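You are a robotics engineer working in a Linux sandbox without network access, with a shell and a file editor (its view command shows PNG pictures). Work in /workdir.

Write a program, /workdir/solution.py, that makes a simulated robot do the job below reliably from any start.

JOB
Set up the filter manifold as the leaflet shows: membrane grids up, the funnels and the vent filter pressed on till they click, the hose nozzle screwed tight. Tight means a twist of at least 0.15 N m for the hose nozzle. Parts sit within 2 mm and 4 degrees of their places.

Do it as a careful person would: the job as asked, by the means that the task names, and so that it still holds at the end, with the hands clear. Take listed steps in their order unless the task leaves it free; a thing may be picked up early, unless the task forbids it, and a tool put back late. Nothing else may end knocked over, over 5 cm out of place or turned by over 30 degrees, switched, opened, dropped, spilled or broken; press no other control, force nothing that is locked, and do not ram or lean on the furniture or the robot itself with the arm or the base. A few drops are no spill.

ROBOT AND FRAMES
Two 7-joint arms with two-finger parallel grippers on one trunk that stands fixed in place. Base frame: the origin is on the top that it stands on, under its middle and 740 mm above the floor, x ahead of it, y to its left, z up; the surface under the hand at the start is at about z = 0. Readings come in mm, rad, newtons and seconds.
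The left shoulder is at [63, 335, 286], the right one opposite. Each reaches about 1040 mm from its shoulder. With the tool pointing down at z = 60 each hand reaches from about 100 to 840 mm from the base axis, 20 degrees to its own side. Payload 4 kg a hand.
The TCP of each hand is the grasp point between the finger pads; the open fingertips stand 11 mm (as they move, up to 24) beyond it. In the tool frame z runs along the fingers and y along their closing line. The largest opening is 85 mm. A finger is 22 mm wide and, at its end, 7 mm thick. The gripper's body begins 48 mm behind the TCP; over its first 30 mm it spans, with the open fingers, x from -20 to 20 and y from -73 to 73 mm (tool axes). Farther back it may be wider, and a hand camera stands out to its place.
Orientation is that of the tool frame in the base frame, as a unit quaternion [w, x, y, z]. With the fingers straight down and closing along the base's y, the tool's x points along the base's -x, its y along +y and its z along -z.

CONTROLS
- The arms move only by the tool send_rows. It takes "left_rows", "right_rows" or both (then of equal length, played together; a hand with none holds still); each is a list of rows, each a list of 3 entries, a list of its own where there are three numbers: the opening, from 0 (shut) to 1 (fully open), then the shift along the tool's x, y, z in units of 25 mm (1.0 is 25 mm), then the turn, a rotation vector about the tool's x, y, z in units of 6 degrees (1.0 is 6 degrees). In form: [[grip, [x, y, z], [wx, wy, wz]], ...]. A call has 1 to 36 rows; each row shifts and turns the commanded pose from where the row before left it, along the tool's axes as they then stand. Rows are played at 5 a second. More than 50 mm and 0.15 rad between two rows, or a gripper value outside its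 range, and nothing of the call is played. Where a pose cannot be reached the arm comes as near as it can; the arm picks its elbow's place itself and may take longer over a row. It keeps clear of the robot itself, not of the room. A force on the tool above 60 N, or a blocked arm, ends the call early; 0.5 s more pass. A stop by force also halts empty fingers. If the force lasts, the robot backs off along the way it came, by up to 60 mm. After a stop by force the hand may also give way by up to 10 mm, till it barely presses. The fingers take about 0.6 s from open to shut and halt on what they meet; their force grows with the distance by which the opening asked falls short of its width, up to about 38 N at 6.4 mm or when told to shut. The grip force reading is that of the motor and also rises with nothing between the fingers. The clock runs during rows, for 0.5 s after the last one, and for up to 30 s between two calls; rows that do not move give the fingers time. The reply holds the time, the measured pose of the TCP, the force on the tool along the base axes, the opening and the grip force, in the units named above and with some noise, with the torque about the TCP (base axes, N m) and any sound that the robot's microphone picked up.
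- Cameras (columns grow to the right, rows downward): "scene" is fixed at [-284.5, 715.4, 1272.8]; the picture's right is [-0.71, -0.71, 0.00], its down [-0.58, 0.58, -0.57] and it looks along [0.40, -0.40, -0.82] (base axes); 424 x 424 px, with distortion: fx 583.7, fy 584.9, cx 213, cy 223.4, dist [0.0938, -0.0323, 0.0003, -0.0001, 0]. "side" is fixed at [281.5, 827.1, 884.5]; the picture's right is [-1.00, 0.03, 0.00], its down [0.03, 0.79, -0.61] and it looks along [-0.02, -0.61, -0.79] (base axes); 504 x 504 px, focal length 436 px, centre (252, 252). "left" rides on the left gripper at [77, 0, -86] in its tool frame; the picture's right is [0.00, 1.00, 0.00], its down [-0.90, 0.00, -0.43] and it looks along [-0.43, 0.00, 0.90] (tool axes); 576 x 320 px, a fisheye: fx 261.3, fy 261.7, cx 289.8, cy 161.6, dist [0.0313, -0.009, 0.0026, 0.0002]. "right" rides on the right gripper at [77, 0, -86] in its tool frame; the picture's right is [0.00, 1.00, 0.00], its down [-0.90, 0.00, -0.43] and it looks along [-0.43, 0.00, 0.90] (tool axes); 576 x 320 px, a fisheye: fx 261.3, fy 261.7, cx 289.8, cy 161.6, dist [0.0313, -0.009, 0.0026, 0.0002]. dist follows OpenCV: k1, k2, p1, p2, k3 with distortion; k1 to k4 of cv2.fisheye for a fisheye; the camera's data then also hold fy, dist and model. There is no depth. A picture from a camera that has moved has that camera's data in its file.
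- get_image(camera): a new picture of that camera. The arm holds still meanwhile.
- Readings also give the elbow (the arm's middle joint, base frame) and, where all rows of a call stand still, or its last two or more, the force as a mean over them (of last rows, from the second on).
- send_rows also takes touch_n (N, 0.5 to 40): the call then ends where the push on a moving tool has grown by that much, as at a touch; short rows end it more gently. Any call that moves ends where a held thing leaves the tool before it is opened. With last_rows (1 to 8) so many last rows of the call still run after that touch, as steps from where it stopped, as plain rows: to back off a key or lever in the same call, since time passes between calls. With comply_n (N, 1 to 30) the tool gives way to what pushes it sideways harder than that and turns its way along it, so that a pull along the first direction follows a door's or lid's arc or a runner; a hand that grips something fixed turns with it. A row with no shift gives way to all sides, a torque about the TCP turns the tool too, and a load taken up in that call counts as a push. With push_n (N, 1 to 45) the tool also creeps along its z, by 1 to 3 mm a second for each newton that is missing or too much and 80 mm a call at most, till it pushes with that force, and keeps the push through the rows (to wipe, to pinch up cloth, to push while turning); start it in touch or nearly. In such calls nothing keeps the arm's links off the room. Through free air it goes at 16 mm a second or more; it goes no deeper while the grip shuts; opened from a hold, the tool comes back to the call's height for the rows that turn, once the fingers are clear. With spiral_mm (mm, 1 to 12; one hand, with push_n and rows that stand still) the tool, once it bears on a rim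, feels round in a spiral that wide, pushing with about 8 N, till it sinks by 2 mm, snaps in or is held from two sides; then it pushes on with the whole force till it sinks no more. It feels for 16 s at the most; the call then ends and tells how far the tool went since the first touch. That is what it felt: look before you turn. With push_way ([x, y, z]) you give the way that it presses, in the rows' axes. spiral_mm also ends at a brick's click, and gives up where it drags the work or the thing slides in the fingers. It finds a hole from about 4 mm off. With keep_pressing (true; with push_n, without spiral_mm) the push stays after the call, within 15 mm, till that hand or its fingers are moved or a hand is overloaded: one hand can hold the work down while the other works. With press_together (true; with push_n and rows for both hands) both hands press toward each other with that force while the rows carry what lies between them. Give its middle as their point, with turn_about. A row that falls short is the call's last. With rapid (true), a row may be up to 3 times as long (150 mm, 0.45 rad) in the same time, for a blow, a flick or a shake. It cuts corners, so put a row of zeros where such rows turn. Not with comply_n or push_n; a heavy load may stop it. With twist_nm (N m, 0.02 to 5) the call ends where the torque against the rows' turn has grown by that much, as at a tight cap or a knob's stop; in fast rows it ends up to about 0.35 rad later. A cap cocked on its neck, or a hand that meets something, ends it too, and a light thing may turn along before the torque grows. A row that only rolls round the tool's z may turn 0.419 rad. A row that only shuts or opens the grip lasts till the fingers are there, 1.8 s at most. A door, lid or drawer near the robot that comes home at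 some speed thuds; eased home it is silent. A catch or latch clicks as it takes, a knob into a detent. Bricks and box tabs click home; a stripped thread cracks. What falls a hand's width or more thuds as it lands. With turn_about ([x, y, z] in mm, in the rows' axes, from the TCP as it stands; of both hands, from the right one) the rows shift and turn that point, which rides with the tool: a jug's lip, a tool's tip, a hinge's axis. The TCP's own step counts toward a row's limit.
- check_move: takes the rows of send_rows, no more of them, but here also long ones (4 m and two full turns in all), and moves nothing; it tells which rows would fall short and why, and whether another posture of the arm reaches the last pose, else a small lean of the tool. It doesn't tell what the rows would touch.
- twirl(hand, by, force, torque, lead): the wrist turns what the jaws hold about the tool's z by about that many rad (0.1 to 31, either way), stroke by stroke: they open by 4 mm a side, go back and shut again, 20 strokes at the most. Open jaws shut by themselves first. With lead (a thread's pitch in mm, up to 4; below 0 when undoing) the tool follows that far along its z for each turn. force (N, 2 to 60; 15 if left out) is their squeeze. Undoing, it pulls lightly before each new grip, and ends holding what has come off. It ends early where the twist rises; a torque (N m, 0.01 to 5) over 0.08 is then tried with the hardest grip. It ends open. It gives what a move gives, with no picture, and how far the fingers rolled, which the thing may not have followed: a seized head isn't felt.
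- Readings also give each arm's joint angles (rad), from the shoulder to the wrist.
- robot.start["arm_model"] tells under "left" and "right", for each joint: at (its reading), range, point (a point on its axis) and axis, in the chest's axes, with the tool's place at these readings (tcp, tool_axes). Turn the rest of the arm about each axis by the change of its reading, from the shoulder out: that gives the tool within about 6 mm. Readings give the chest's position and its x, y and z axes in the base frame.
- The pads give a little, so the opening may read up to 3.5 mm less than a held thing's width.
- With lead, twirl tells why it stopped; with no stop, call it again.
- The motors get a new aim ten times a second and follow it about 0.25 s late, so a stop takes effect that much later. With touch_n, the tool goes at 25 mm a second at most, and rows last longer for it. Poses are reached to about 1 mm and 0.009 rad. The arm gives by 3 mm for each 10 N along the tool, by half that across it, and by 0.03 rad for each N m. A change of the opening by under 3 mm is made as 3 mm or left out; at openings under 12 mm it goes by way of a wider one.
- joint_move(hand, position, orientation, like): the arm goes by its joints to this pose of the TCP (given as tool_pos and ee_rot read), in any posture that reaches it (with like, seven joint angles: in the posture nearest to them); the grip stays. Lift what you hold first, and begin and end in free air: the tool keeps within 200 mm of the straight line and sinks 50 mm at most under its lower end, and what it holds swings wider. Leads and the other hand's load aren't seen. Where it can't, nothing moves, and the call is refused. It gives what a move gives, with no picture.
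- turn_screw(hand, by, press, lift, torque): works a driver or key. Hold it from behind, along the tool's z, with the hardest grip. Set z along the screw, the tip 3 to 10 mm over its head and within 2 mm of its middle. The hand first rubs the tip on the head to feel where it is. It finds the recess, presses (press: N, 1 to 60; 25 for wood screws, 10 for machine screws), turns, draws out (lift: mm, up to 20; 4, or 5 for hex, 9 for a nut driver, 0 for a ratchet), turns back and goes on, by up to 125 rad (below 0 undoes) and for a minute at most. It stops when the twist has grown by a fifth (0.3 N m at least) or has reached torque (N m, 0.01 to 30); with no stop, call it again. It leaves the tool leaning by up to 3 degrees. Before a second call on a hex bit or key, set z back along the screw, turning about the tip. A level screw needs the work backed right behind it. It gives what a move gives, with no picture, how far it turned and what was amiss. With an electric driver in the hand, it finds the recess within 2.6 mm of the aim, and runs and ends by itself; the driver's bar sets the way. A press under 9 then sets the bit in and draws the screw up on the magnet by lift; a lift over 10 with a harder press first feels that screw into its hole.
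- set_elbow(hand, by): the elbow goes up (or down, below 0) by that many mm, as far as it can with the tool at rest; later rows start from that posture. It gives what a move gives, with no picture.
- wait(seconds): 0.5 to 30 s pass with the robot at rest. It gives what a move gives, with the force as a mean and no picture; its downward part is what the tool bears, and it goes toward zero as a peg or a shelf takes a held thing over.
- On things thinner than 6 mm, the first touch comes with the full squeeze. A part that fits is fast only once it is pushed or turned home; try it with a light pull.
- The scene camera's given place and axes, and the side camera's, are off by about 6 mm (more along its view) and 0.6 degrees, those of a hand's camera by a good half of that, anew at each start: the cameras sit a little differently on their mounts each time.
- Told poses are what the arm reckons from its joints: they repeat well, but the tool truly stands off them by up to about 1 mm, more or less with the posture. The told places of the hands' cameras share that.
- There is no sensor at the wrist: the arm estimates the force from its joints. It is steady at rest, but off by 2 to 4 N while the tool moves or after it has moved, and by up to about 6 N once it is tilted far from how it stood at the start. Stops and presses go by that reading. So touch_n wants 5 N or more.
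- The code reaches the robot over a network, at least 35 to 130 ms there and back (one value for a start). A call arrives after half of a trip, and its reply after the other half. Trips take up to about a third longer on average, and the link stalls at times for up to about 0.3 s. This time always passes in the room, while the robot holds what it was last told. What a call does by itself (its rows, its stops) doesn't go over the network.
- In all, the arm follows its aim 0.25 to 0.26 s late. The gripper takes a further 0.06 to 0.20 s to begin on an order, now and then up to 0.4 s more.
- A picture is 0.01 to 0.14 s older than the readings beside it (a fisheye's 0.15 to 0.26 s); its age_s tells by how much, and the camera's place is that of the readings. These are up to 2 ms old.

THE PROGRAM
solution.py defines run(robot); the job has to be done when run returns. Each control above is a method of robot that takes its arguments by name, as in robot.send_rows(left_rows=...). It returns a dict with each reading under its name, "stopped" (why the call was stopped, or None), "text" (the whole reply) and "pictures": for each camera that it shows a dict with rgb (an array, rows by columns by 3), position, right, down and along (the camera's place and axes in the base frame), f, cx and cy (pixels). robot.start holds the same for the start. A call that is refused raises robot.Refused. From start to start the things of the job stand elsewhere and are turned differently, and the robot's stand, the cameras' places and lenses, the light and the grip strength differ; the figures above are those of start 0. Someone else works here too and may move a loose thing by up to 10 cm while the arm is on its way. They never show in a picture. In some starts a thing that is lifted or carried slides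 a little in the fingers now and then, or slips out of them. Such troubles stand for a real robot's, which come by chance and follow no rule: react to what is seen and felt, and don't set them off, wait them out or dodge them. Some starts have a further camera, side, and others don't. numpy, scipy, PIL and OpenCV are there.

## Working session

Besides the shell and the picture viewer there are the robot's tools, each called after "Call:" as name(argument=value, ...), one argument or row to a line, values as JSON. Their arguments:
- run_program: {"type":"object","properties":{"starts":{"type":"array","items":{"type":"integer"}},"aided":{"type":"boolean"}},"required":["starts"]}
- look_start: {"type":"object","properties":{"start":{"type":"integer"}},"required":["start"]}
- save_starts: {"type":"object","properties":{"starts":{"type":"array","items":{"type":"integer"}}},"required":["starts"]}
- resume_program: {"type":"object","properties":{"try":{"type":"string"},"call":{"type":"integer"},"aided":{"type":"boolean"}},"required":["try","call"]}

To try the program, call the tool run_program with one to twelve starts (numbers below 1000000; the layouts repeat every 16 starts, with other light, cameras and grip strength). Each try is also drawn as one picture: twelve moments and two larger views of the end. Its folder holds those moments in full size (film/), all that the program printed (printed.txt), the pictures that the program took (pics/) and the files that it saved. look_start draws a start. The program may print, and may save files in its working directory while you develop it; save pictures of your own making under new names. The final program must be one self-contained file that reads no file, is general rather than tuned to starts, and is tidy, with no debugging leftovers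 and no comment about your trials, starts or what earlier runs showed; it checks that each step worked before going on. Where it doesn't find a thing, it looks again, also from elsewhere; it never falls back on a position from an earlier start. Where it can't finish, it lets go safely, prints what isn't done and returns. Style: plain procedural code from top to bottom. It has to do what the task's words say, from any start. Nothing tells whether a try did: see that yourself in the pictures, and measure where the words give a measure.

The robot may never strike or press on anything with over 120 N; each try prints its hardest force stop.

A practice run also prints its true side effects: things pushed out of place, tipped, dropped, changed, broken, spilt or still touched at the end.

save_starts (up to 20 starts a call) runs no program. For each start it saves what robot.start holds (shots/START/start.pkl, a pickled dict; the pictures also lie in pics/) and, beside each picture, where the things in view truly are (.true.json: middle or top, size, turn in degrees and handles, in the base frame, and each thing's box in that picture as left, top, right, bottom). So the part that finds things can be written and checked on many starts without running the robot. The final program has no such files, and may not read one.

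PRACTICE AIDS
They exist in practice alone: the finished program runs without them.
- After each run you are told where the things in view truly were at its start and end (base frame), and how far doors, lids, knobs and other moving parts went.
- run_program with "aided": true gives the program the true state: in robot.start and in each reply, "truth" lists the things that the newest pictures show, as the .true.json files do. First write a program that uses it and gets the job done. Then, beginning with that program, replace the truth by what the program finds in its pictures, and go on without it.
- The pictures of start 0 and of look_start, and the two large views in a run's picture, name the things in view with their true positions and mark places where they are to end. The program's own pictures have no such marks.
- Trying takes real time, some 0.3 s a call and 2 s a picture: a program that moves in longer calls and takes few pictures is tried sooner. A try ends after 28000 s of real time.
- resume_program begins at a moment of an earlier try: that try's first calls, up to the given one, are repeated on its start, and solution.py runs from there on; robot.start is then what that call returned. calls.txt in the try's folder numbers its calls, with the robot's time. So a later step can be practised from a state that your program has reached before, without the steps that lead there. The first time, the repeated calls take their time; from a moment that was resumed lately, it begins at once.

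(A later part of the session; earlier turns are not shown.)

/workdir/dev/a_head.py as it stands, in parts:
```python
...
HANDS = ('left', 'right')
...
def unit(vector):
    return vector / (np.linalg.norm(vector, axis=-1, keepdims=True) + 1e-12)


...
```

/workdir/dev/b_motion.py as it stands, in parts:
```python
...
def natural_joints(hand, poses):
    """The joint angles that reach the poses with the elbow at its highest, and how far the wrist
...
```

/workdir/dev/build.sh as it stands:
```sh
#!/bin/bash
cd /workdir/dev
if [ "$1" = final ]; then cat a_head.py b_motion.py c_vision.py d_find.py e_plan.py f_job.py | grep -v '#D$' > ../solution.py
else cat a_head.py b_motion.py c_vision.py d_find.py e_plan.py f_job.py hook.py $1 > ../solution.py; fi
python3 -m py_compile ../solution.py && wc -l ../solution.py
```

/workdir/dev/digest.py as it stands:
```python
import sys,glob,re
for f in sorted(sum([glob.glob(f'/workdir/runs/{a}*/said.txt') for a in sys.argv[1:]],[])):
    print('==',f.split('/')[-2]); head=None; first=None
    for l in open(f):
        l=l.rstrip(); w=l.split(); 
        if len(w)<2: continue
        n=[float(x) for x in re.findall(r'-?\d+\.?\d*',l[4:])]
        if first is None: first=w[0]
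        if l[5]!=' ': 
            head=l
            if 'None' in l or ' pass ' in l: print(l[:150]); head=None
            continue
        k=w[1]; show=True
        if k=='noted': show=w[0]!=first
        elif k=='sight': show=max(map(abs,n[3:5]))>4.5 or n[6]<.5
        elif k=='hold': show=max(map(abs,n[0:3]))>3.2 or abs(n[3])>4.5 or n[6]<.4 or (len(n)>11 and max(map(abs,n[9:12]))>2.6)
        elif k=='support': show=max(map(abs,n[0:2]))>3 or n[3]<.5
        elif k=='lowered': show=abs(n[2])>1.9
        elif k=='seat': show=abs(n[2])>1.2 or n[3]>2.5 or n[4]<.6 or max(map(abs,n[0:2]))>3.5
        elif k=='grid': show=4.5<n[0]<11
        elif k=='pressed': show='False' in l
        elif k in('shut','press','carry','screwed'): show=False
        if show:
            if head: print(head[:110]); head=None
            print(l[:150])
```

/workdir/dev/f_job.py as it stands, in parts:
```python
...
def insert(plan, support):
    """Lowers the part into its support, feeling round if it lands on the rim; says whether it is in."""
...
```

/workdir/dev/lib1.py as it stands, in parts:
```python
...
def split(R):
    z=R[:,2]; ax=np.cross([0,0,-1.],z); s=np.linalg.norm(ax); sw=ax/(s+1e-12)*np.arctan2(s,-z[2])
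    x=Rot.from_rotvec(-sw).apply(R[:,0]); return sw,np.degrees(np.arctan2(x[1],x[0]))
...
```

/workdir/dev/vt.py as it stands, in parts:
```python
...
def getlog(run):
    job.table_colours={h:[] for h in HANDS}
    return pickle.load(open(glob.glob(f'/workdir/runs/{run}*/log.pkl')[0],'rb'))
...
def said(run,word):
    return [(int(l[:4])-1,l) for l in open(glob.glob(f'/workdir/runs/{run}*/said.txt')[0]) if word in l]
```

```bash
cd /workdir/dev && sed -n '16,40p' ../runs/025_start62/said.txt | cut -c1-180; cat > x_first.py <<'E'

_steps_left = steps_left
def steps_left(): return [s for s in _steps_left() if s[0] in ('hose nozzle',)]
E
./build.sh x_first.py
```

```text
  57   noted funnel [118.0 -196.0 0.00] 0.56
  57 hose nozzle -165 direct right 0.00 [362.0 -80.0 26.4 0.00 0.00 -0.00] 0.00 t 111.5
  63   sight hose nozzle [362.7 -78.7 -0.01] [0.74 1.3 -0.01] 0.77 err [0.70 0.30 -0.00] tilt 0 0
  68   shut 27.5 32.6 [-0.70 0.50 -2.0]
  69   carry 125
  71   DROPPED hose nozzle carry [345.8 -80.3 130.0]
  82   likely 2 [410.0 -78.0 14.0] 0.45 [436.0 -80.0 14.0] 0.23 err [-68.2 -2.3 137.0] tilt 0 90
  88   examine hose nozzle [410.0 -78.0 14.0] [392.1 -73.8 14.0] [0.98 -0.22 0.01] 0.55 err [-1.4 -0.30 0.30] tilt 89 90
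  88 hose nozzle -165 None t 188.6
  88   FREE UP False clear left 28.0 [395.5 -74.5 30.9 -12.5 15.0 -0.00] 1.5
  91   sight hose nozzle [392.8 -73.4 13.9] [0.70 0.40 -0.05] 0.61 err [-0.70 0.00 0.20] tilt 89 90
  94   shut 27.5 32.6 [0.60 1.7 0.90]
  95   PUT DOWN [350.0 0.00 0.00] False 0.17
 102   lowered [0.25 -0.13 -0.05 0.08 0.06 0.01] [-1.0 -0.10 2.1] True False
 110   examine hose nozzle [350.0 0.00 20.0] [352.2 16.6 14.1] [-0.24 -0.97 -0.00] 0.56 err [-0.80 0.20 0.10] tilt 90 90
 110 hose nozzle -165 None t 244.7
 110   FREE UP False clear left 42.0 [347.2 -3.8 29.8 -13.9 0.00 -0.00] 0.03
 113   sight hose nozzle [351.7 16.4 14.0] [-0.48 -0.11 -0.02] 0.52 err [-1.6 0.10 -0.00] tilt 90 90
 121   shut 42.0 32.9 [0.50 2.6 -1.4]
 122   PUT DOWN [350.0 0.00 0.00] False 0.00
 130   lowered [-0.03 0.25 -0.02 0.06 0.31 -0.07] [1.3 1.4 1.7] True False
 138   examine hose nozzle [350.0 0.00 20.0] [345.2 17.6 14.6] [0.26 -0.96 -0.02] 0.53 err [-1.3 0.30 0.20] tilt 91 90
 138 hose nozzle -165 None t 303.1
 138   FREE UP False clear left 42.4 [350.7 -2.7 29.7 15.2 0.00 -0.00] 0.00
 141   sight hose nozzle [345.1 17.7 14.3] [-0.10 0.19 -0.02] 0.58 err [-1.8 0.40 -0.10] tilt 91 90
1733 ../solution.py
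```

Call:
run_program(
  starts=[64],
  aided=true,
)

```text
start 64: the program ran to its end; ended at 432 s after 237 calls; force stops 0; side effects: none; picture: runs/026_start64/film.png
truly, at the start (base frame, mm): steel manifold middle [212.0, 106.0, 51.0], turned -93.0 degrees; rubber bung middle [181.0, 366.0, 15.0], turned -91.0 degrees; rubber bung middle [202.0, 434.0, 15.0], turned -68.0 degrees; rubber bung middle [270.0, 481.0, 15.0], turned -84.0 degrees; filter base middle [402.0, 492.0, 28.0], turned -53.0 degrees; filter base middle [441.0, 440.0, 28.0], turned -53.0 degrees; filter base middle [480.0, 388.0, 28.0], turned -53.0 degrees; membrane disc middle [353.0, -172.0, 25.0], turned -91.0 degrees; membrane disc middle [352.0, -237.0, 25.0], turned -91.0 degrees; membrane disc middle [350.0, -302.0, 25.0], turned -91.0 degrees; filter funnel middle [160.0, -166.0, 34.0], turned -100.0 degrees; filter funnel middle [152.0, -256.0, 34.0], turned -108.0 degrees; filter funnel middle [252.0, -345.0, 34.0], turned -59.0 degrees; vent filter middle [254.0, 607.0, 28.0], turned -58.0 degrees; hose nozzle middle [352.0, -100.0, 21.0], turned -120.0 degrees; leaflet middle [529.0, 64.0, 133.0], turned -81.0 degrees
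truly, at the end (base frame, mm): steel manifold middle [212.0, 106.0, 51.0], turned -93.0 degrees; rubber bung middle [181.0, 366.0, 15.0], turned -91.0 degrees; rubber bung middle [202.0, 434.0, 15.0], turned -68.0 degrees; rubber bung middle [270.0, 481.0, 15.0], turned -84.0 degrees; filter base middle [402.0, 492.0, 28.0], turned -53.0 degrees; filter base middle [441.0, 440.0, 28.0], turned -53.0 degrees; filter base middle [480.0, 388.0, 28.0], turned -53.0 degrees; membrane disc middle [353.0, -172.0, 25.0], turned -91.0 degrees; membrane disc middle [352.0, -237.0, 25.0], turned -91.0 degrees; membrane disc middle [350.0, -302.0, 25.0], turned -91.0 degrees; filter funnel middle [160.0, -166.0, 34.0], turned -100.0 degrees; filter funnel middle [152.0, -256.0, 34.0], turned -108.0 degrees; filter funnel middle [252.0, -345.0, 34.0], turned -59.0 degrees; vent filter middle [254.0, 607.0, 28.0], turned -58.0 degrees; hose nozzle middle [204.0, -59.0, 89.0], turned -75.0 degrees; vent block middle [254.0, 607.0, 9.0], turned -58.0 degrees
calls 238 pics 16 cpu 17
```

Call:
resume_program(
  try="025_start62",
  call=78,
  aided=true,
)

```text
start 62: the program ran to its end; ended at 854 s after 368 calls; force stops 0; side effects: none; picture: runs/027_start62/film.png
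truly, at the start (base frame, mm): steel manifold middle [252.0, 98.0, 51.0], turned -87.0 degrees; rubber bung middle [364.0, 285.0, 15.0], turned -128.0 degrees; rubber bung middle [202.0, 401.0, 15.0], turned -98.0 degrees; rubber bung middle [259.0, 532.0, 15.0], turned -94.0 degrees; filter base middle [388.0, 544.0, 28.0], turned -109.0 degrees; filter base middle [367.0, 482.0, 28.0], turned -109.0 degrees; filter base middle [347.0, 421.0, 28.0], turned -109.0 degrees; membrane disc middle [364.0, -188.0, 25.0], turned -97.0 degrees; membrane disc middle [357.0, -252.0, 25.0], turned -97.0 degrees; membrane disc middle [349.0, -317.0, 25.0], turned -97.0 degrees; filter funnel middle [106.0, -28.0, 34.0], turned -122.0 degrees; filter funnel middle [117.0, -197.0, 34.0], turned -126.0 degrees; filter funnel middle [175.0, -310.0, 34.0], turned -54.0 degrees; vent filter middle [155.0, 479.0, 28.0], turned -58.0 degrees; hose nozzle middle [362.0, -79.0, 21.0], turned -97.0 degrees; leaflet middle [570.0, 37.0, 133.0], turned -106.0 degrees
truly, at the end (base frame, mm): steel manifold middle [252.0, 97.0, 51.0], turned -87.0 degrees; rubber bung middle [364.0, 285.0, 15.0], turned -128.0 degrees; rubber bung middle [202.0, 401.0, 15.0], turned -98.0 degrees; rubber bung middle [259.0, 532.0, 15.0], turned -94.0 degrees; filter base middle [388.0, 544.0, 28.0], turned -109.0 degrees; filter base middle [367.0, 482.0, 28.0], turned -109.0 degrees; filter base middle [347.0, 421.0, 28.0], turned -109.0 degrees; membrane disc middle [364.0, -188.0, 25.0], turned -97.0 degrees; membrane disc middle [357.0, -252.0, 25.0], turned -97.0 degrees; membrane disc middle [349.0, -317.0, 25.0], turned -97.0 degrees; filter funnel middle [106.0, -28.0, 34.0], turned -122.0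 degrees; filter funnel middle [117.0, -197.0, 34.0], turned -126.0 degrees; filter funnel middle [175.0, -310.0, 34.0], turned -54.0 degrees; vent filter middle [155.0, 479.0, 28.0], turned -58.0 degrees; hose nozzle middle [261.0, -67.0, 89.0], turned 85.0 degrees; vent block middle [155.0, 479.0, 9.0], turned -58.0 degrees
calls 368 pics 43 cpu 35
```

```bash
cd /workdir/dev && grep -v noted ../runs/027*/said.txt | cut -c1-190
```

```text
  40   straightened -98.5 [58 -13 -1 104 0 89 136]
  57 manifold [250.6 97.7 93.3] l[-1.5 -0.51 -6.6 -0.12 -0.21 0.17] r[-1.1 -2.6 -1.4 0.44 0.05 0.06] [474.0 48.0 -15.0]
 111   likely 0 err [-414.0 78.0 7.0] tilt 0 90
 118   straightened -110.2 [43 -13 -1 104 0 89 -14]
 132   REFUSED joint_move it found no way there; nothing moved [-100 14 -151 104 7 88 -22]
 132   swing refused [217.3 -176.2 380.0 30.1 0.00 0.00]
 132   straightened -112.7 [-100 14 -151 104 7 88 -22]
 135   likely 2 [410.0 -78.0 14.0] 0.46 [436.0 -80.0 14.0] 0.23 err [-414.0 78.0 7.0] tilt 0 90
 138   straightened -117.0 [-1 -13 -1 104 0 89 0]
 144   examine hose nozzle [410.0 -78.0 14.0] [393.6 -73.5 13.9] [0.98 -0.21 -0.01] 0.59 err [0.10 0.00 -0.30] tilt 91 90
 144 hose nozzle -165 None t 444.4
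 144   FREE UP pass left 105.0 0.00 [397.2 -74.3 30.9 -12.3 14.5 0.00] 1.1
 149   sight hose nozzle [392.4 -73.7 14.1] [-1.3 -0.24 -0.01] 0.56 err [-1.2 -0.30 -0.10] tilt 91 90
 153   shut 27.5 32.4 [0.10 1.5 1.7]
 161   hold [0.39 -0.57 0.12] [-0.02 0.00 0.06] 0.68 0.65 27.5 err [0.40 -0.20 0.20] tilt 54 54
 169   taken 27.5 [-0.40 1.1 -1.0] 27.5
 173   PUT DOWN [350.0 0.00 0.00] True 0.00
 179   lowered [0.28 0.49 1.6 -0.34 0.01 -0.02] [0.90 -1.0 -1.7] True False
 187   examine hose nozzle [350.0 0.00 20.0] [350.7 0.42 -0.10] [-0.00 -0.00 1.00] 0.76 err [0.70 0.40 -0.10] tilt 0 0
 187 hose nozzle -165 direct left 0.00 [350.7 0.36 26.4 30.0 0.00 -0.00] 0.00 t 544.9
 192   sight hose nozzle [348.9 0.11 -0.05] [-1.8 -0.25 -0.05] 0.76 err [-1.1 0.10 -0.10] tilt 0 0
 196   shut 27.5 33.2 [-0.60 2.0 -0.60]
 197   carry 125
 201   hold [-0.06 1.2 0.90] [-0.36 0.14 0.00] 0.71 0.72 27.5 err [-1.7 0.90 -0.90] tilt 0 0
 201   support stud [0.26 -0.08 -0.00] 0.97
 206   lowered [-0.65 0.36 -0.44 -0.26 -0.42 0.01] [-0.50 0.00 2.3] True False
 364   screwed 100001001230010000000120123
```

```bash
cd /workdir/dev && grep -h "screwed\|SCREWED" ../runs/*/said.txt | awk '{print $NF}' | tr '\n' ' '; python3 digest.py 025_start60 025_start61 | grep -v "noted\|lowered\|straightened" | cut -c1-170
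```

```text
000000000000000000000100123 001001012010001000001000123 0123 010000001000100000000010123 100000000000000000010000123 001000000000000000000000123 000000000000000000000000123 000000000000000000000000123 000000000000000000000100123 00120000000000010000000123 001010000000000010000000123 00000000100000000000000123 010012000000120000010010123 010000000000100000100000123 100101000010000000001000123 012012012010010101000010123 000000000000000000000000123 000000000000000000000000123 010000001234001234010100123 100001001230010000000120123 == 025_start60
  57 manifold [229.5 -199.3 92.8] l[1.1 0.98 -10.2 0.04 0.22 -0.06] r[1.8 3.2 -1.3 -0.00 0.41 -0.97] [474.0 -1
  57 hose nozzle -165 direct right -16.0 [329.2 -320.0 28.5 0.00 -16.0 -0.00] 2.2 t 111.7
  70   DROPPED hose nozzle carry [281.2 -346.8 140.7]
  79   likely 2 [250.0 -316.0 17.0] 0.40 err [15.2 -31.8 149.7] tilt 0 108
  85   examine hose nozzle [250.0 -316.0 17.5] [245.4 -317.8 18.2] [0.94 0.11 -0.31] 0.51 err [-0.80 -0.50 -0.40] tilt 108 108
  85 hose nozzle -165 None t 179.9
  85   FREE UP False None
  85   DRAW right [272.1 -321.6 27.8 345.0 -30.0 0.00] [60.0 0.00 0.00]
  90   pinched [0.30 -0.74 0.28 -0.45 0.33 -0.34] 28.1 32.7
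  99   examine hose nozzle [321.9 -315.0 12.1] [303.9 -320.0 19.4] [0.96 -0.04 -0.26] 0.57 err [1.2 -0.80 1.9] tilt 105 108
  99 hose nozzle -165 pass left 105.0 -32.0 [303.7 -314.5 39.0 1.5 -0.53 -14.5] 9.2 t 217.1
 123   taken 27.2 [-1.1 1.1 0.50] 26.4
 135 vent filter 165 direct right 8.0 [219.4 295.6 44.7 75.0 8.0 -0.00] 1.5 t 303.2
 149   DROPPED vent filter carry [216.8 105.7 143.9]
 161   likely 3 [258.0 136.0 18.0] 0.80 err [-41.2 -30.3 148.4] tilt 0 132
 167   examine vent filter [258.0 136.0 17.6] [261.3 119.9 32.8] [-0.17 0.72 -0.67] 0.83 err [-0.60 0.10 -0.30] tilt 132 132
 167 vent filter 165 pass left 225.0 0.00 [261.5 143.3 40.8 -87.0 -1.8 -11.1] 6.6 t 364.2
 181   hold [-2.3 0.47 2.5] [0.57 0.59 0.57] 0.62 0.69 35.2 err [-0.40 -4.5 2.2] tilt 71 71
 186   taken 36.4 [0.30 0.90 0.10] 36.0
 193   hold [-4.0 -0.00 6.2] [0.95 0.06 0.02] 0.51 0.77 35.6 err [-1.0 -3.5 -2.2] tilt 1 0
 206 bung -100 direct right -16.0 [232.9 106.7 42.9 -15.0 -16.0 -0.00] 1.5 t 451.9
 217   DROPPED bung carry [243.0 -157.8 175.2]
 226   likely 0 err [4.0 -68.8 73.2] tilt 0 0
 232   seat [-3.7 -3.6 0.13] 0.21 0.31 err [-13.2 -113.9 -15.9] tilt 0 0
 232   examine bung [229.5 -199.3 102.0] [210.7 -218.0 72.5] [-0.02 0.01 1.00] -0.00 err [-28.7 -128.8 -29.5] tilt 2 0
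 238   seat [3.8 1.8 -0.68] 1.0 0.25 err [-10.4 -8.9 -16.7] tilt 1 0
 238   examine bung [224.6 -99.4 102.0] [239.5 -90.3 102.5] [0.00 0.00 1.00] 0.78 err [0.60 -1.3 0.50] tilt 0 0
 238 bung -100 direct right -16.0 [356.7 -33.1 42.9 105.0 -16.0 -0.00] 1.5 t 515.2
 250   hold [-2.3 0.80 3.0] [0.49 -0.41 -0.14] 0.71 0.76 26.4 err [-3.6 -0.00 -2.5] tilt 1 1
 255   spiral [-5.5 -2.0 4.4 1.3 -1.2 0.23] [-0.60 1.0 1.3] False
 258 bung 0 direct left 0.00 [239.7 -90.2 143.2 -57.9 0.07 -0.26] 0.58 t 564.1
 264   sight bung [225.9 -104.9 102.4] [-13.6 -14.6 -0.01] 0.00 err [-80.0 -51.8 102.4] tilt 0 70
 275   likely 4 [304.0 -52.0 16.0] 0.56 err [-80.0 -51.8 116.9] tilt 0 70
 281   examine bung [304.0 -52.0 15.9] [313.4 -43.0 10.7] [-0.49 -0.81 0.33] 0.76 err [0.10 -2.1 0.70] tilt 71 70
 281 bung 0 direct right -8.0 [130.5 140.0 42.0 0.00 -8.0 -0.00] 0.85 t 610.4
 299 bung 100 direct right -48.0 [299.1 -74.0 38.7 48.1 21.2 15.2] 16.1 t 650.6
 309   hold [-4.0 -1.3 4.9] [1.2 1.1 -1.3] 0.56 0.72 25.2 err [-0.30 2.4 0.40] tilt 2 3
 320 filter base -100 direct left 16.0 [393.6 132.4 56.0 -45.0 16.0 -0.00] 1.7 t 685.1
 335   DROPPED filter base carry [303.6 -68.8 181.9]
 346   likely 25 [368.0 22.0 24.0] 0.51 [508.0 -208.0 24.0] 0.34 [464.0 -92.0 24.0] 0.32 [356.0 154.0 24.0] 0.31 err [-52.4 -87.8 188.9] tilt 0 58
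 352   examine filter base [368.0 22.0 24.0] [336.0 12.4 4.3] [0.85 0.21 0.49] 0.76 err [-0.50 -1.8 -0.50] tilt 61 58
 380 filter base 0 direct left 0.00 [318.0 236.0 53.9 0.00 0.00 -0.00] 0.56 t 813.1
 390   CARRY fell short [-47.4 -252.7 -40.2 -41.8 0.08 0.11] [175 -43 94 117 47 68 -68]
 393   CARRY fell short [-48.9 -250.3 -40.8 -71.2 -0.38 0.45] [175 -42 95 117 46 67 -67]
 396   CARRY fell short [-50.0 -248.5 -41.7 -11.2 -0.49 0.41] [176 -42 95 116 46 67 -67]
 399   CARRY fell short [-50.6 -246.2 -43.1 -100.8 -0.70 0.71] [175 -43 94 116 47 68 -67]
 399   PUT DOWN [358.0 184.0 5.0] True 0.00
 420   examine filter base [358.0 184.0 25.0] [358.0 184.0 5.0] [-0.02 0.00 1.00] 0.82 err [0.50 0.10 0.00] tilt 1 0
 448 filter base 100 direct left -40.0 [374.8 22.0 37.9 -166.1 20.9 -0.00] 7.3 t 940.5
 461   support bung [-0.20 -3.4 -0.00] 0.86
 468 membrane -100 direct right -8.0 [381.7 -481.0 46.9 -75.0 -8.0 -0.00] 1.2 t 980.9
 479   DROPPED membrane carry [243.0 -333.1 191.1]
 488   likely 4 [278.0 -354.0 3.0] 0.86 err [-36.0 20.9 191.1] tilt 0 180
 494   examine membrane [278.0 -354.0 3.0] [278.8 -354.5 -0.61] [-0.01 -0.00 1.00] 0.89 err [-0.20 -0.50 -0.60] tilt 1 180
 529 membrane 100 None t 1098.7
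 529   FREE UP False None
 529   DRAW left [287.6 -345.6 25.6 45.0 -45.0 0.00] [56.4 20.5 0.00]
 536   pinched [0.34 0.02 0.03 -0.21 0.10 -0.32] 38.4 40.0
 545   examine membrane [334.0 -333.7 3.8] [335.7 -330.4 3.7] [-0.03 -0.02 1.00] 0.88 err [1.6 2.5 3.7] tilt 2 180
 545   grid 6.7
 545 membrane 100 pass right 165.0 0.00 [339.5 -327.7 27.8 35.6 -12.7 0.00] 2.8 t 1139.5
 553   NOT PICKED None None [-1.9 0.39 -3.8 0.14 -0.71 0.15] [-4 36 -14 127 27 32 3]
 561   examine membrane [334.6 -332.3 6.6] [330.3 -330.2 0.73] [-0.00 -0.15 0.99] 0.88 err [-0.70 -0.60 0.70] tilt 9 180
 561 membrane 100 pass right 180.0 0.00 [330.2 -334.0 27.4 -91.1 -8.9 -0.00] 4.0 t 1178.5
 570   NOT PICKED None None [-0.37 0.42 -3.7 0.23 -0.18 0.02] [-22 32 -14 138 -6 12 -76]
 578   examine membrane [330.4 -330.5 6.0] [329.7 -329.7 -0.75] [-0.02 -0.03 1.00] 0.87 err [-0.40 -1.7 -0.80] tilt 2 180
 578 membrane 100 pass right 180.0 0.00 [329.6 -329.7 24.6 30.0 -0.00 -0.00] 2.7 t 1218.0
 586   REFUSED joint_move it found no way there; nothing moved [-36 -6 -31 98 -3 87 36]
 586   swing refused [370.0 -21.1 400.0 -180.0 -30.0 -90.0]
 590   PUT DOWN [350.0 0.00 0.00] False 0.00
 603   examine membrane [350.0 0.00 20.0] [350.0 1.0 0.21] [-0.04 -0.08 1.00] 0.91 err [0.90 -1.2 0.20] tilt 5 180
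 603 membrane 100 pass left 180.0 0.00 [349.9 0.80 24.6 -0.00 -0.00 -0.00] 2.0 t 1279.1
 627   taken 39.6 [-2.9 0.20 0.70] 39.6
 645 funnel -100 direct right 0.00 [152.0 -642.0 62.0 0.00 0.00 -0.00] 0.49 t 1371.9
 659   DROPPED funnel carry [233.7 -432.4 209.1]
 669   likely 94 [194.0 -472.0 34.0] 0.56 [378.0 -484.0 28.0] 0.23 [420.0 -540.0 28.0] 0.22 [224.0 -446.0 28.0] 0.22 err [-26.3 34.6 209.1] tilt 0 0
 675   examine funnel [194.0 -472.0 34.0] [192.6 -472.5 0.57] [-0.01 0.00 1.00] 0.61 err [0.40 -0.40 0.60] tilt 0 0
 675   ring 27.0 0.00
 704 funnel 0 direct right -24.0 [195.6 -471.5 64.8 15.0 -24.0 -0.00] 2.6 t 1506.4
== 025_start61
  57 hose nozzle -165 direct left 0.00 [408.0 138.0 26.4 0.00 0.00 -0.00] 0.00 t 104.9
  71   DROPPED hose nozzle near [246.3 45.7 109.9]
  71   LINE UP the held thing left the tool [-0.27 0.67 -10.7 -0.21 -0.05 -0.13] [77 23 26 123 -17 37 36]
  75   hold [-0.67 -0.39 9.9] [0.01 -0.07 -0.00] 0.16 0.82 27.5 err [0.10 -0.50 -0.10] tilt 0 1
  85 vent filter 165 direct left -8.0 [100.5 668.0 44.7 0.00 -8.0 -0.00] 1.2 t 161.0
  95   DROPPED vent filter carry [147.2 579.3 135.1]
 107   likely 4 [144.0 664.0 18.0] 0.69 err [4.2 -84.7 140.6] tilt 0 49
 113   examine vent filter [144.0 664.0 17.6] [155.9 675.4 31.3] [-0.53 -0.55 -0.65] 0.83 err [1.0 -0.90 -0.40] tilt 131 49
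 113 vent filter 165 pass left 225.0 24.0 [148.5 662.1 39.1 56.5 -3.3 11.4] 5.4 t 217.5
 131   taken 36.0 [2.2 -0.20 0.00] 35.5
 134   REFUSED joint_move it found no way there; nothing moved [-1 0 -10 123 -76 61 -114]
 134   swing refused [330.0 -100.0 380.0 46.8 0.00 0.00]
 137   CARRY fell short [-49.2 254.3 -245.0 131.0 36.2 25.2] [38 51 -42 34 8 118 -123]
 139   CARRY fell short [-45.0 252.2 -243.9 158.8 36.3 24.1] [40 50 -36 34 4 118 -118]
 141   CARRY fell short [-49.6 248.3 -243.1 96.1 35.4 22.6] [43 49 -31 33 3 118 -115]
 141   PUT DOWN [375.0 50.0 0.00] True 0.40
 161   examine vent filter [375.0 50.0 20.0] [377.2 51.1 43.7] [-0.02 -0.01 -1.00] 0.90 err [-0.10 -0.30 -1.8] tilt 179 180
 183   MANIFOLD AGAIN [258.0 211.0 85.4] [259.4 210.7 85.4]
 183 vent filter 165 pass right 180.0 -8.0 [376.9 50.7 39.4 -0.00 -0.00 -0.00] 1.2 t 358.7
 200   taken 36.5 [-0.50 1.2 1.5] 36.5
 214 bung -100 direct left 0.00 [186.0 602.0 40.7 0.00 0.00 -0.00] 0.00 t 432.8
 228   DROPPED bung carry [210.4 461.9 160.9]
 238   likely 4 [194.0 504.0 14.0] 0.87 err [16.4 -43.1 160.9] tilt 0 0
 245   examine bung [194.0 504.0 14.5] [194.6 503.8 -0.14] [-0.01 0.01 1.00] 0.85 err [0.50 -1.1 -0.10] tilt 1 0
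 265 bung 0 direct left -16.0 [199.5 505.2 42.9 15.0 -16.0 -0.00] 1.5 t 523.4
 286   seat [-0.14 0.77 -1.3] 0.81 0.88 err [-0.10 -0.80 -1.3] tilt 1 0
 286 bung 100 direct left -32.0 [126.7 448.0 43.0 75.0 -32.0 -0.00] 3.5 t 558.8
 296   hold [-1.6 1.2 1.8] [0.12 0.11 -0.08] 0.71 0.76 25.9 err [0.60 -2.9 -0.40] tilt 0 0
 302 filter base -100 direct left 0.00 [348.0 586.0 53.9 90.0 0.00 -0.00] 0.00 t 587.0
 314   DROPPED filter base carry [303.7 341.7 181.4]
 323   likely 20 [370.0 348.0 7.0] 0.84 [370.0 348.0 44.0] 0.57 [334.0 570.0 24.0] 0.37 [474.0 232.0 24.0] 0.34 err [-65.3 -7.3 181.4] tilt 0 180
 329   examine filter base [370.0 348.0 7.0] [369.1 347.8 46.5] [0.01 -0.00 -1.00] 0.81 err [0.40 -1.3 0.50] tilt 179 180
 371 filter base 100 pass left 180.0 16.0 [369.5 347.7 27.4 -0.00 -0.00 -0.00] 3.8 t 723.1
 395   taken 47.7 [-0.70 -0.10 4.0] 47.7
 402   support bung [-0.42 3.2 -0.01] 0.94
 414 membrane -100 direct right 0.00 [376.0 -122.0 45.6 60.0 0.00 -0.00] 0.00 t 809.5
 428   DROPPED membrane near [251.8 111.2 161.7]
 428   LINE UP the held thing left the tool [-0.07 -0.09 -4.4 -0.11 -0.07 0.28] [71 32 7 92 -4 57 -63]
 444   likely 11 [492.0 96.0 3.0] 0.25 [480.0 152.0 25.0] 0.23 [490.0 108.0 25.0] 0.21 [510.0 84.0 25.0] 0.16 err [0.80 0.20 30.7] tilt 0 0
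 492 funnel -100 direct left 0.00 [160.0 -112.0 62.0 0.00 0.00 -0.00] 0.00 t 949.8
 506   DROPPED funnel carry [198.6 -19.2 190.0]
 517   likely 91 [28.0 94.0 28.0] 0.33 [380.0 -68.0 28.0] 0.28 [360.0 -166.0 28.0] 0.28 [0.00 -84.0 28.0] 0.26 err [90.6 -12.2 190.0] tilt 0 0
 523   examine funnel [28.0 94.0 27.8] [29.1 127.9 28.5] [-0.09 -1.00 -0.01] 0.52 err [0.00 0.00 0.10] tilt 91 89
 523   ring 0.00 45.9
 523 funnel -100 direct right 0.00 [110.0 -10.0 62.0 0.00 0.00 -0.00] 0.36 t 1027.9
 590 funnel 100 pass right 90.0 0.00 [25.1 83.9 40.9 84.8 0.69 0.00] 5.1 t 1141.5
 615   taken 56.3 [2.6 -1.3 2.6] 55.2
 618   REFUSED joint_move it found no way there; nothing moved [20 -15 -9 130 -74 24 -132]
 618   swing refused [330.0 100.0 380.0 -46.8 0.00 0.00]
```

```bash
cd /workdir/dev && export OMP_NUM_THREADS=1 && cat > t49.py <<'E'
from vt import *
def fk(model,hand,q):
    m=model[hand]; J=m['joints'] if 'joints' in m else m
    R=np.eye(3); t=np.zeros(3)
    for j,a in zip(J,q):
        r=Rotation.from_rotvec(np.array(j['axis'])*(a-j['at'])).as_matrix(); p=np.array(j['point'])
        t=t+R@(p-r@p); R=R@r
    return R@np.array(m['tcp'])+t+[0,0,286]
if __name__=='__main__':
  for run in sys.argv[1:]:
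    for d in sorted(glob.glob(f'/workdir/runs/{run}*')):
        r=d.split('/')[-1]; L=getlog(r); model=L[0][2]['arm_model']
        def path(h,q0,q1):
            P=np.array([fk(model,h,q) for q in np.linspace(q0,q1,21)]); u=unit(P[-1]-P[0]); s=((P-P[0])@u).clip(0,np.linalg.norm(P[-1]-P[0]))
            return 'dip %.0f off %.0f'%(min(P[0,2],P[-1,2])-P[:,2].min(), np.linalg.norm(P-P[0]-s[:,None]*u,axis=1).max())
        for i,l in enumerate(L):
            if l[0]=='joint_move':
                h=l[1]['hand']; p=next(x[2] for x in L[i-1::-1] if h+'_joint angles' in x[2])
                s=path(h,p[h+'_joint angles'],l[2][h+'_joint angles'])
                if int(s.split()[1])>25 or int(s.split()[3])>100: print(r,i,'ok',s,np.degrees(p[h+'_joint angles']).round(),'dt',round(l[2]['time_s']-p['time_s'],1))
        S=open(d+'/said.txt').read().split('\n')
        for a,b in zip(S,S[1:]):
            if 'REFUSED joint' in a:
                q0=np.radians([float(x) for x in a.split('[')[1].strip(']').split()]); pose=np.array([float(x) for x in b.split('[')[1].strip(']').split()]); i=int(a[:4])-1
                h=next(h for h in HANDS if np.abs(np.array(next(x[2] for x in L[i::-1] if h+'_joint angles' in x[2])[h+'_joint angles'])-q0).max()<.03)
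                print(r,i,'REFUSED',path(h,q0,np.radians(natural_joints(h,pose)[0])),np.degrees(q0).round(),natural_joints(h,pose)[0].round())
E
python3 t49.py 024 025 027; python3 - <<'E'
import sys; sys.path.insert(0,'/workdir/dev')
from vt import *
L=getlog('025_start60')
for i in range(372,392):
    l=L[i]
    if 'left_joint angles' in l[2]: print(i,l[0],l[3][-3:],np.round(l[2]['left_tool_pos']),np.degrees(l[2]['left_joint angles']).round(),np.round(l[2]['left_elbow']))
E
```

```text
372 send_rows ['move:229', 'send:1749', 'send:218'] [ 235. -297.  169.] [ 90.  50.  37.  61. -31.  70.  19.] [ 67.   4. 551.]
373 send_rows ['move:229', 'send:1749', 'send:218'] [ 234. -297.  170.] [ 90.  50.  37.  61. -31.  69.  18.] [ 64.   5. 553.]
374 send_rows ['move:229', 'send:1749', 'send:218'] [ 234. -297.  170.] [ 90.  50.  37.  61. -31.  69.  18.] [ 64.   4. 552.]
375 send_rows ['move:229', 'send:1749', 'send:218'] [ 235. -298.  170.] [ 90.  50.  37.  61. -31.  70.  18.] [ 67.   3. 551.]
376 send_rows ['move:229', 'send:1749', 'send:218'] [ 235. -297.  139.] [ 91.  52.  37.  65. -33.  65.  20.] [ 62.  -3. 543.]
377 send_rows ['set_opening:249', 'send:1749', 'send:218'] [ 235. -297.  139.] [ 91.  52.  37.  65. -33.  65.  20.] [ 62.  -3. 543.]
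378 send_rows ['move:229', 'send:1749', 'send:218'] [ 235. -297.  194.] [ 90.  49.  37.  60. -30.  72.  18.] [ 66.  11. 560.]
380 send_rows ['travel:339', 'send:1749', 'send:218'] [317. 236. 299.] [ 98. -14.  64. 113.  14.  74. -38.] [ 82. 427. 695.]
381 send_rows ['move:229', 'send:1749', 'send:218'] [318. 236. 109.] [152. -25. 123. 135.  36.  37. -57.] [221. 397. 669.]
383 send_rows ['move:229', 'send:1749', 'send:218'] [319. 236.  54.] [165. -32. 139. 138.  54.  26. -72.] [278. 371. 644.]
384 send_rows ['move:229', 'send:1749', 'send:218'] [319. 236.  54.] [165. -32. 139. 138.  54.  26. -72.] [278. 372. 644.]
385 send_rows ['set_opening:249', 'send:1749', 'send:218'] [319. 236.  54.] [165. -32. 139. 138.  53.  26. -71.] [277. 373. 644.]
386 send_rows ['move:229', 'send:1749', 'send:218'] [318. 236. 109.] [151. -26. 122. 135.  38.  37. -58.] [222. 403. 668.]
387 send_rows ['travel:339', 'send:1749', 'send:218'] [277.  52. 177.] [176. -44.  93. 117.  47.  69. -69.] [345. 340. 595.]
388 set_elbow ['carry:1484', 'travel:341', 'raise_elbow:287'] [277.  53. 177.] [175. -43.  94. 117.  47.  68. -68.] [340. 340. 600.]
389 send_rows ['move:229', 'send:1749', 'send:218'] [277.  53. 177.] [175. -43.  94. 117.  47.  68. -68.] [340. 340. 600.]
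390 send_rows ['travel:339', 'send:1749', 'send:218'] [278.  52. 177.] [175. -43.  94. 117.  47.  68. -67.] [341. 342. 599.]
391 set_elbow ['carry:1484', 'travel:341', 'raise_elbow:287'] [279.  52. 178.] [175. -42.  95. 116.  46.  67. -66.] [336. 341. 603.]Traceback (most recent call last):
  File "/workdir/dev/t49.py", line 19, in <module>
    s=path(h,p[h+'_joint angles'],l[2][h+'_joint angles'])
  File "/workdir/dev/t49.py", line 14, in path
    P=np.array([fk(model,h,q) for q in np.linspace(q0,q1,21)]); u=unit(P[-1]-P[0]); s=((P-P[0])@u).clip(0,np.linalg.norm(P[-1]-P[0]))
                ~~^^^^^^^^^^^
  File "/workdir/dev/t49.py", line 6, in fk
    r=Rotation.from_rotvec(np.array(j['axis'])*(a-j['at'])).as_matrix(); p=np.array(j['point'])
                                    ~^^^^^^^^
TypeError: string indices must be integers, not 'str'
```

```bash
cd /workdir/dev && export OMP_NUM_THREADS=1 && python3 - <<'E'
from vt import *
L=getlog('025_start60'); m=L[0][2]['arm_model']; print(str(m['left'])[:900])
E
```

```text
{'at': [0.81263, 0.65293, 0.06912, 0.67282, -0.0452, 1.81532, 2.37679], 'range': [[-3.05433, 3.05433], [-2.19911, 2.19911], [-3.05433, 3.05433], [0.03491, 2.53073], [-3.05433, 3.05433], [-2.04204, 2.04204], [-3.05433, 3.05433]], 'point': [[60.0, 330.0, -128.3], [63.9, 333.7, 0.0], [156.4, 245.3, 167.1], [239.9, 147.8, 334.0], [380.9, 2.8, 384.4], [454.7, -68.8, 410.2], [454.5, -69.3, 242.8]], 'axis': [[0.0, 0.0, -1.0], [0.7261, 0.6876, 0.0], [0.4178, -0.4411, 0.7943], [0.6866, 0.7258, 0.042], [0.6975, -0.6739, 0.2435], [0.6952, 0.7188, -0.0019], [-0.0003, -0.0024, -1.0]], 'slides': [False, False, False, False, False, False, False], 'tcp': [454.5, -69.6, 100.7], 'tool_axes': [[-1.0, 0.0039, 0.0003], [0.0039, 1.0, -0.0024], [-0.0003, -0.0024, -1.0]]}
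```

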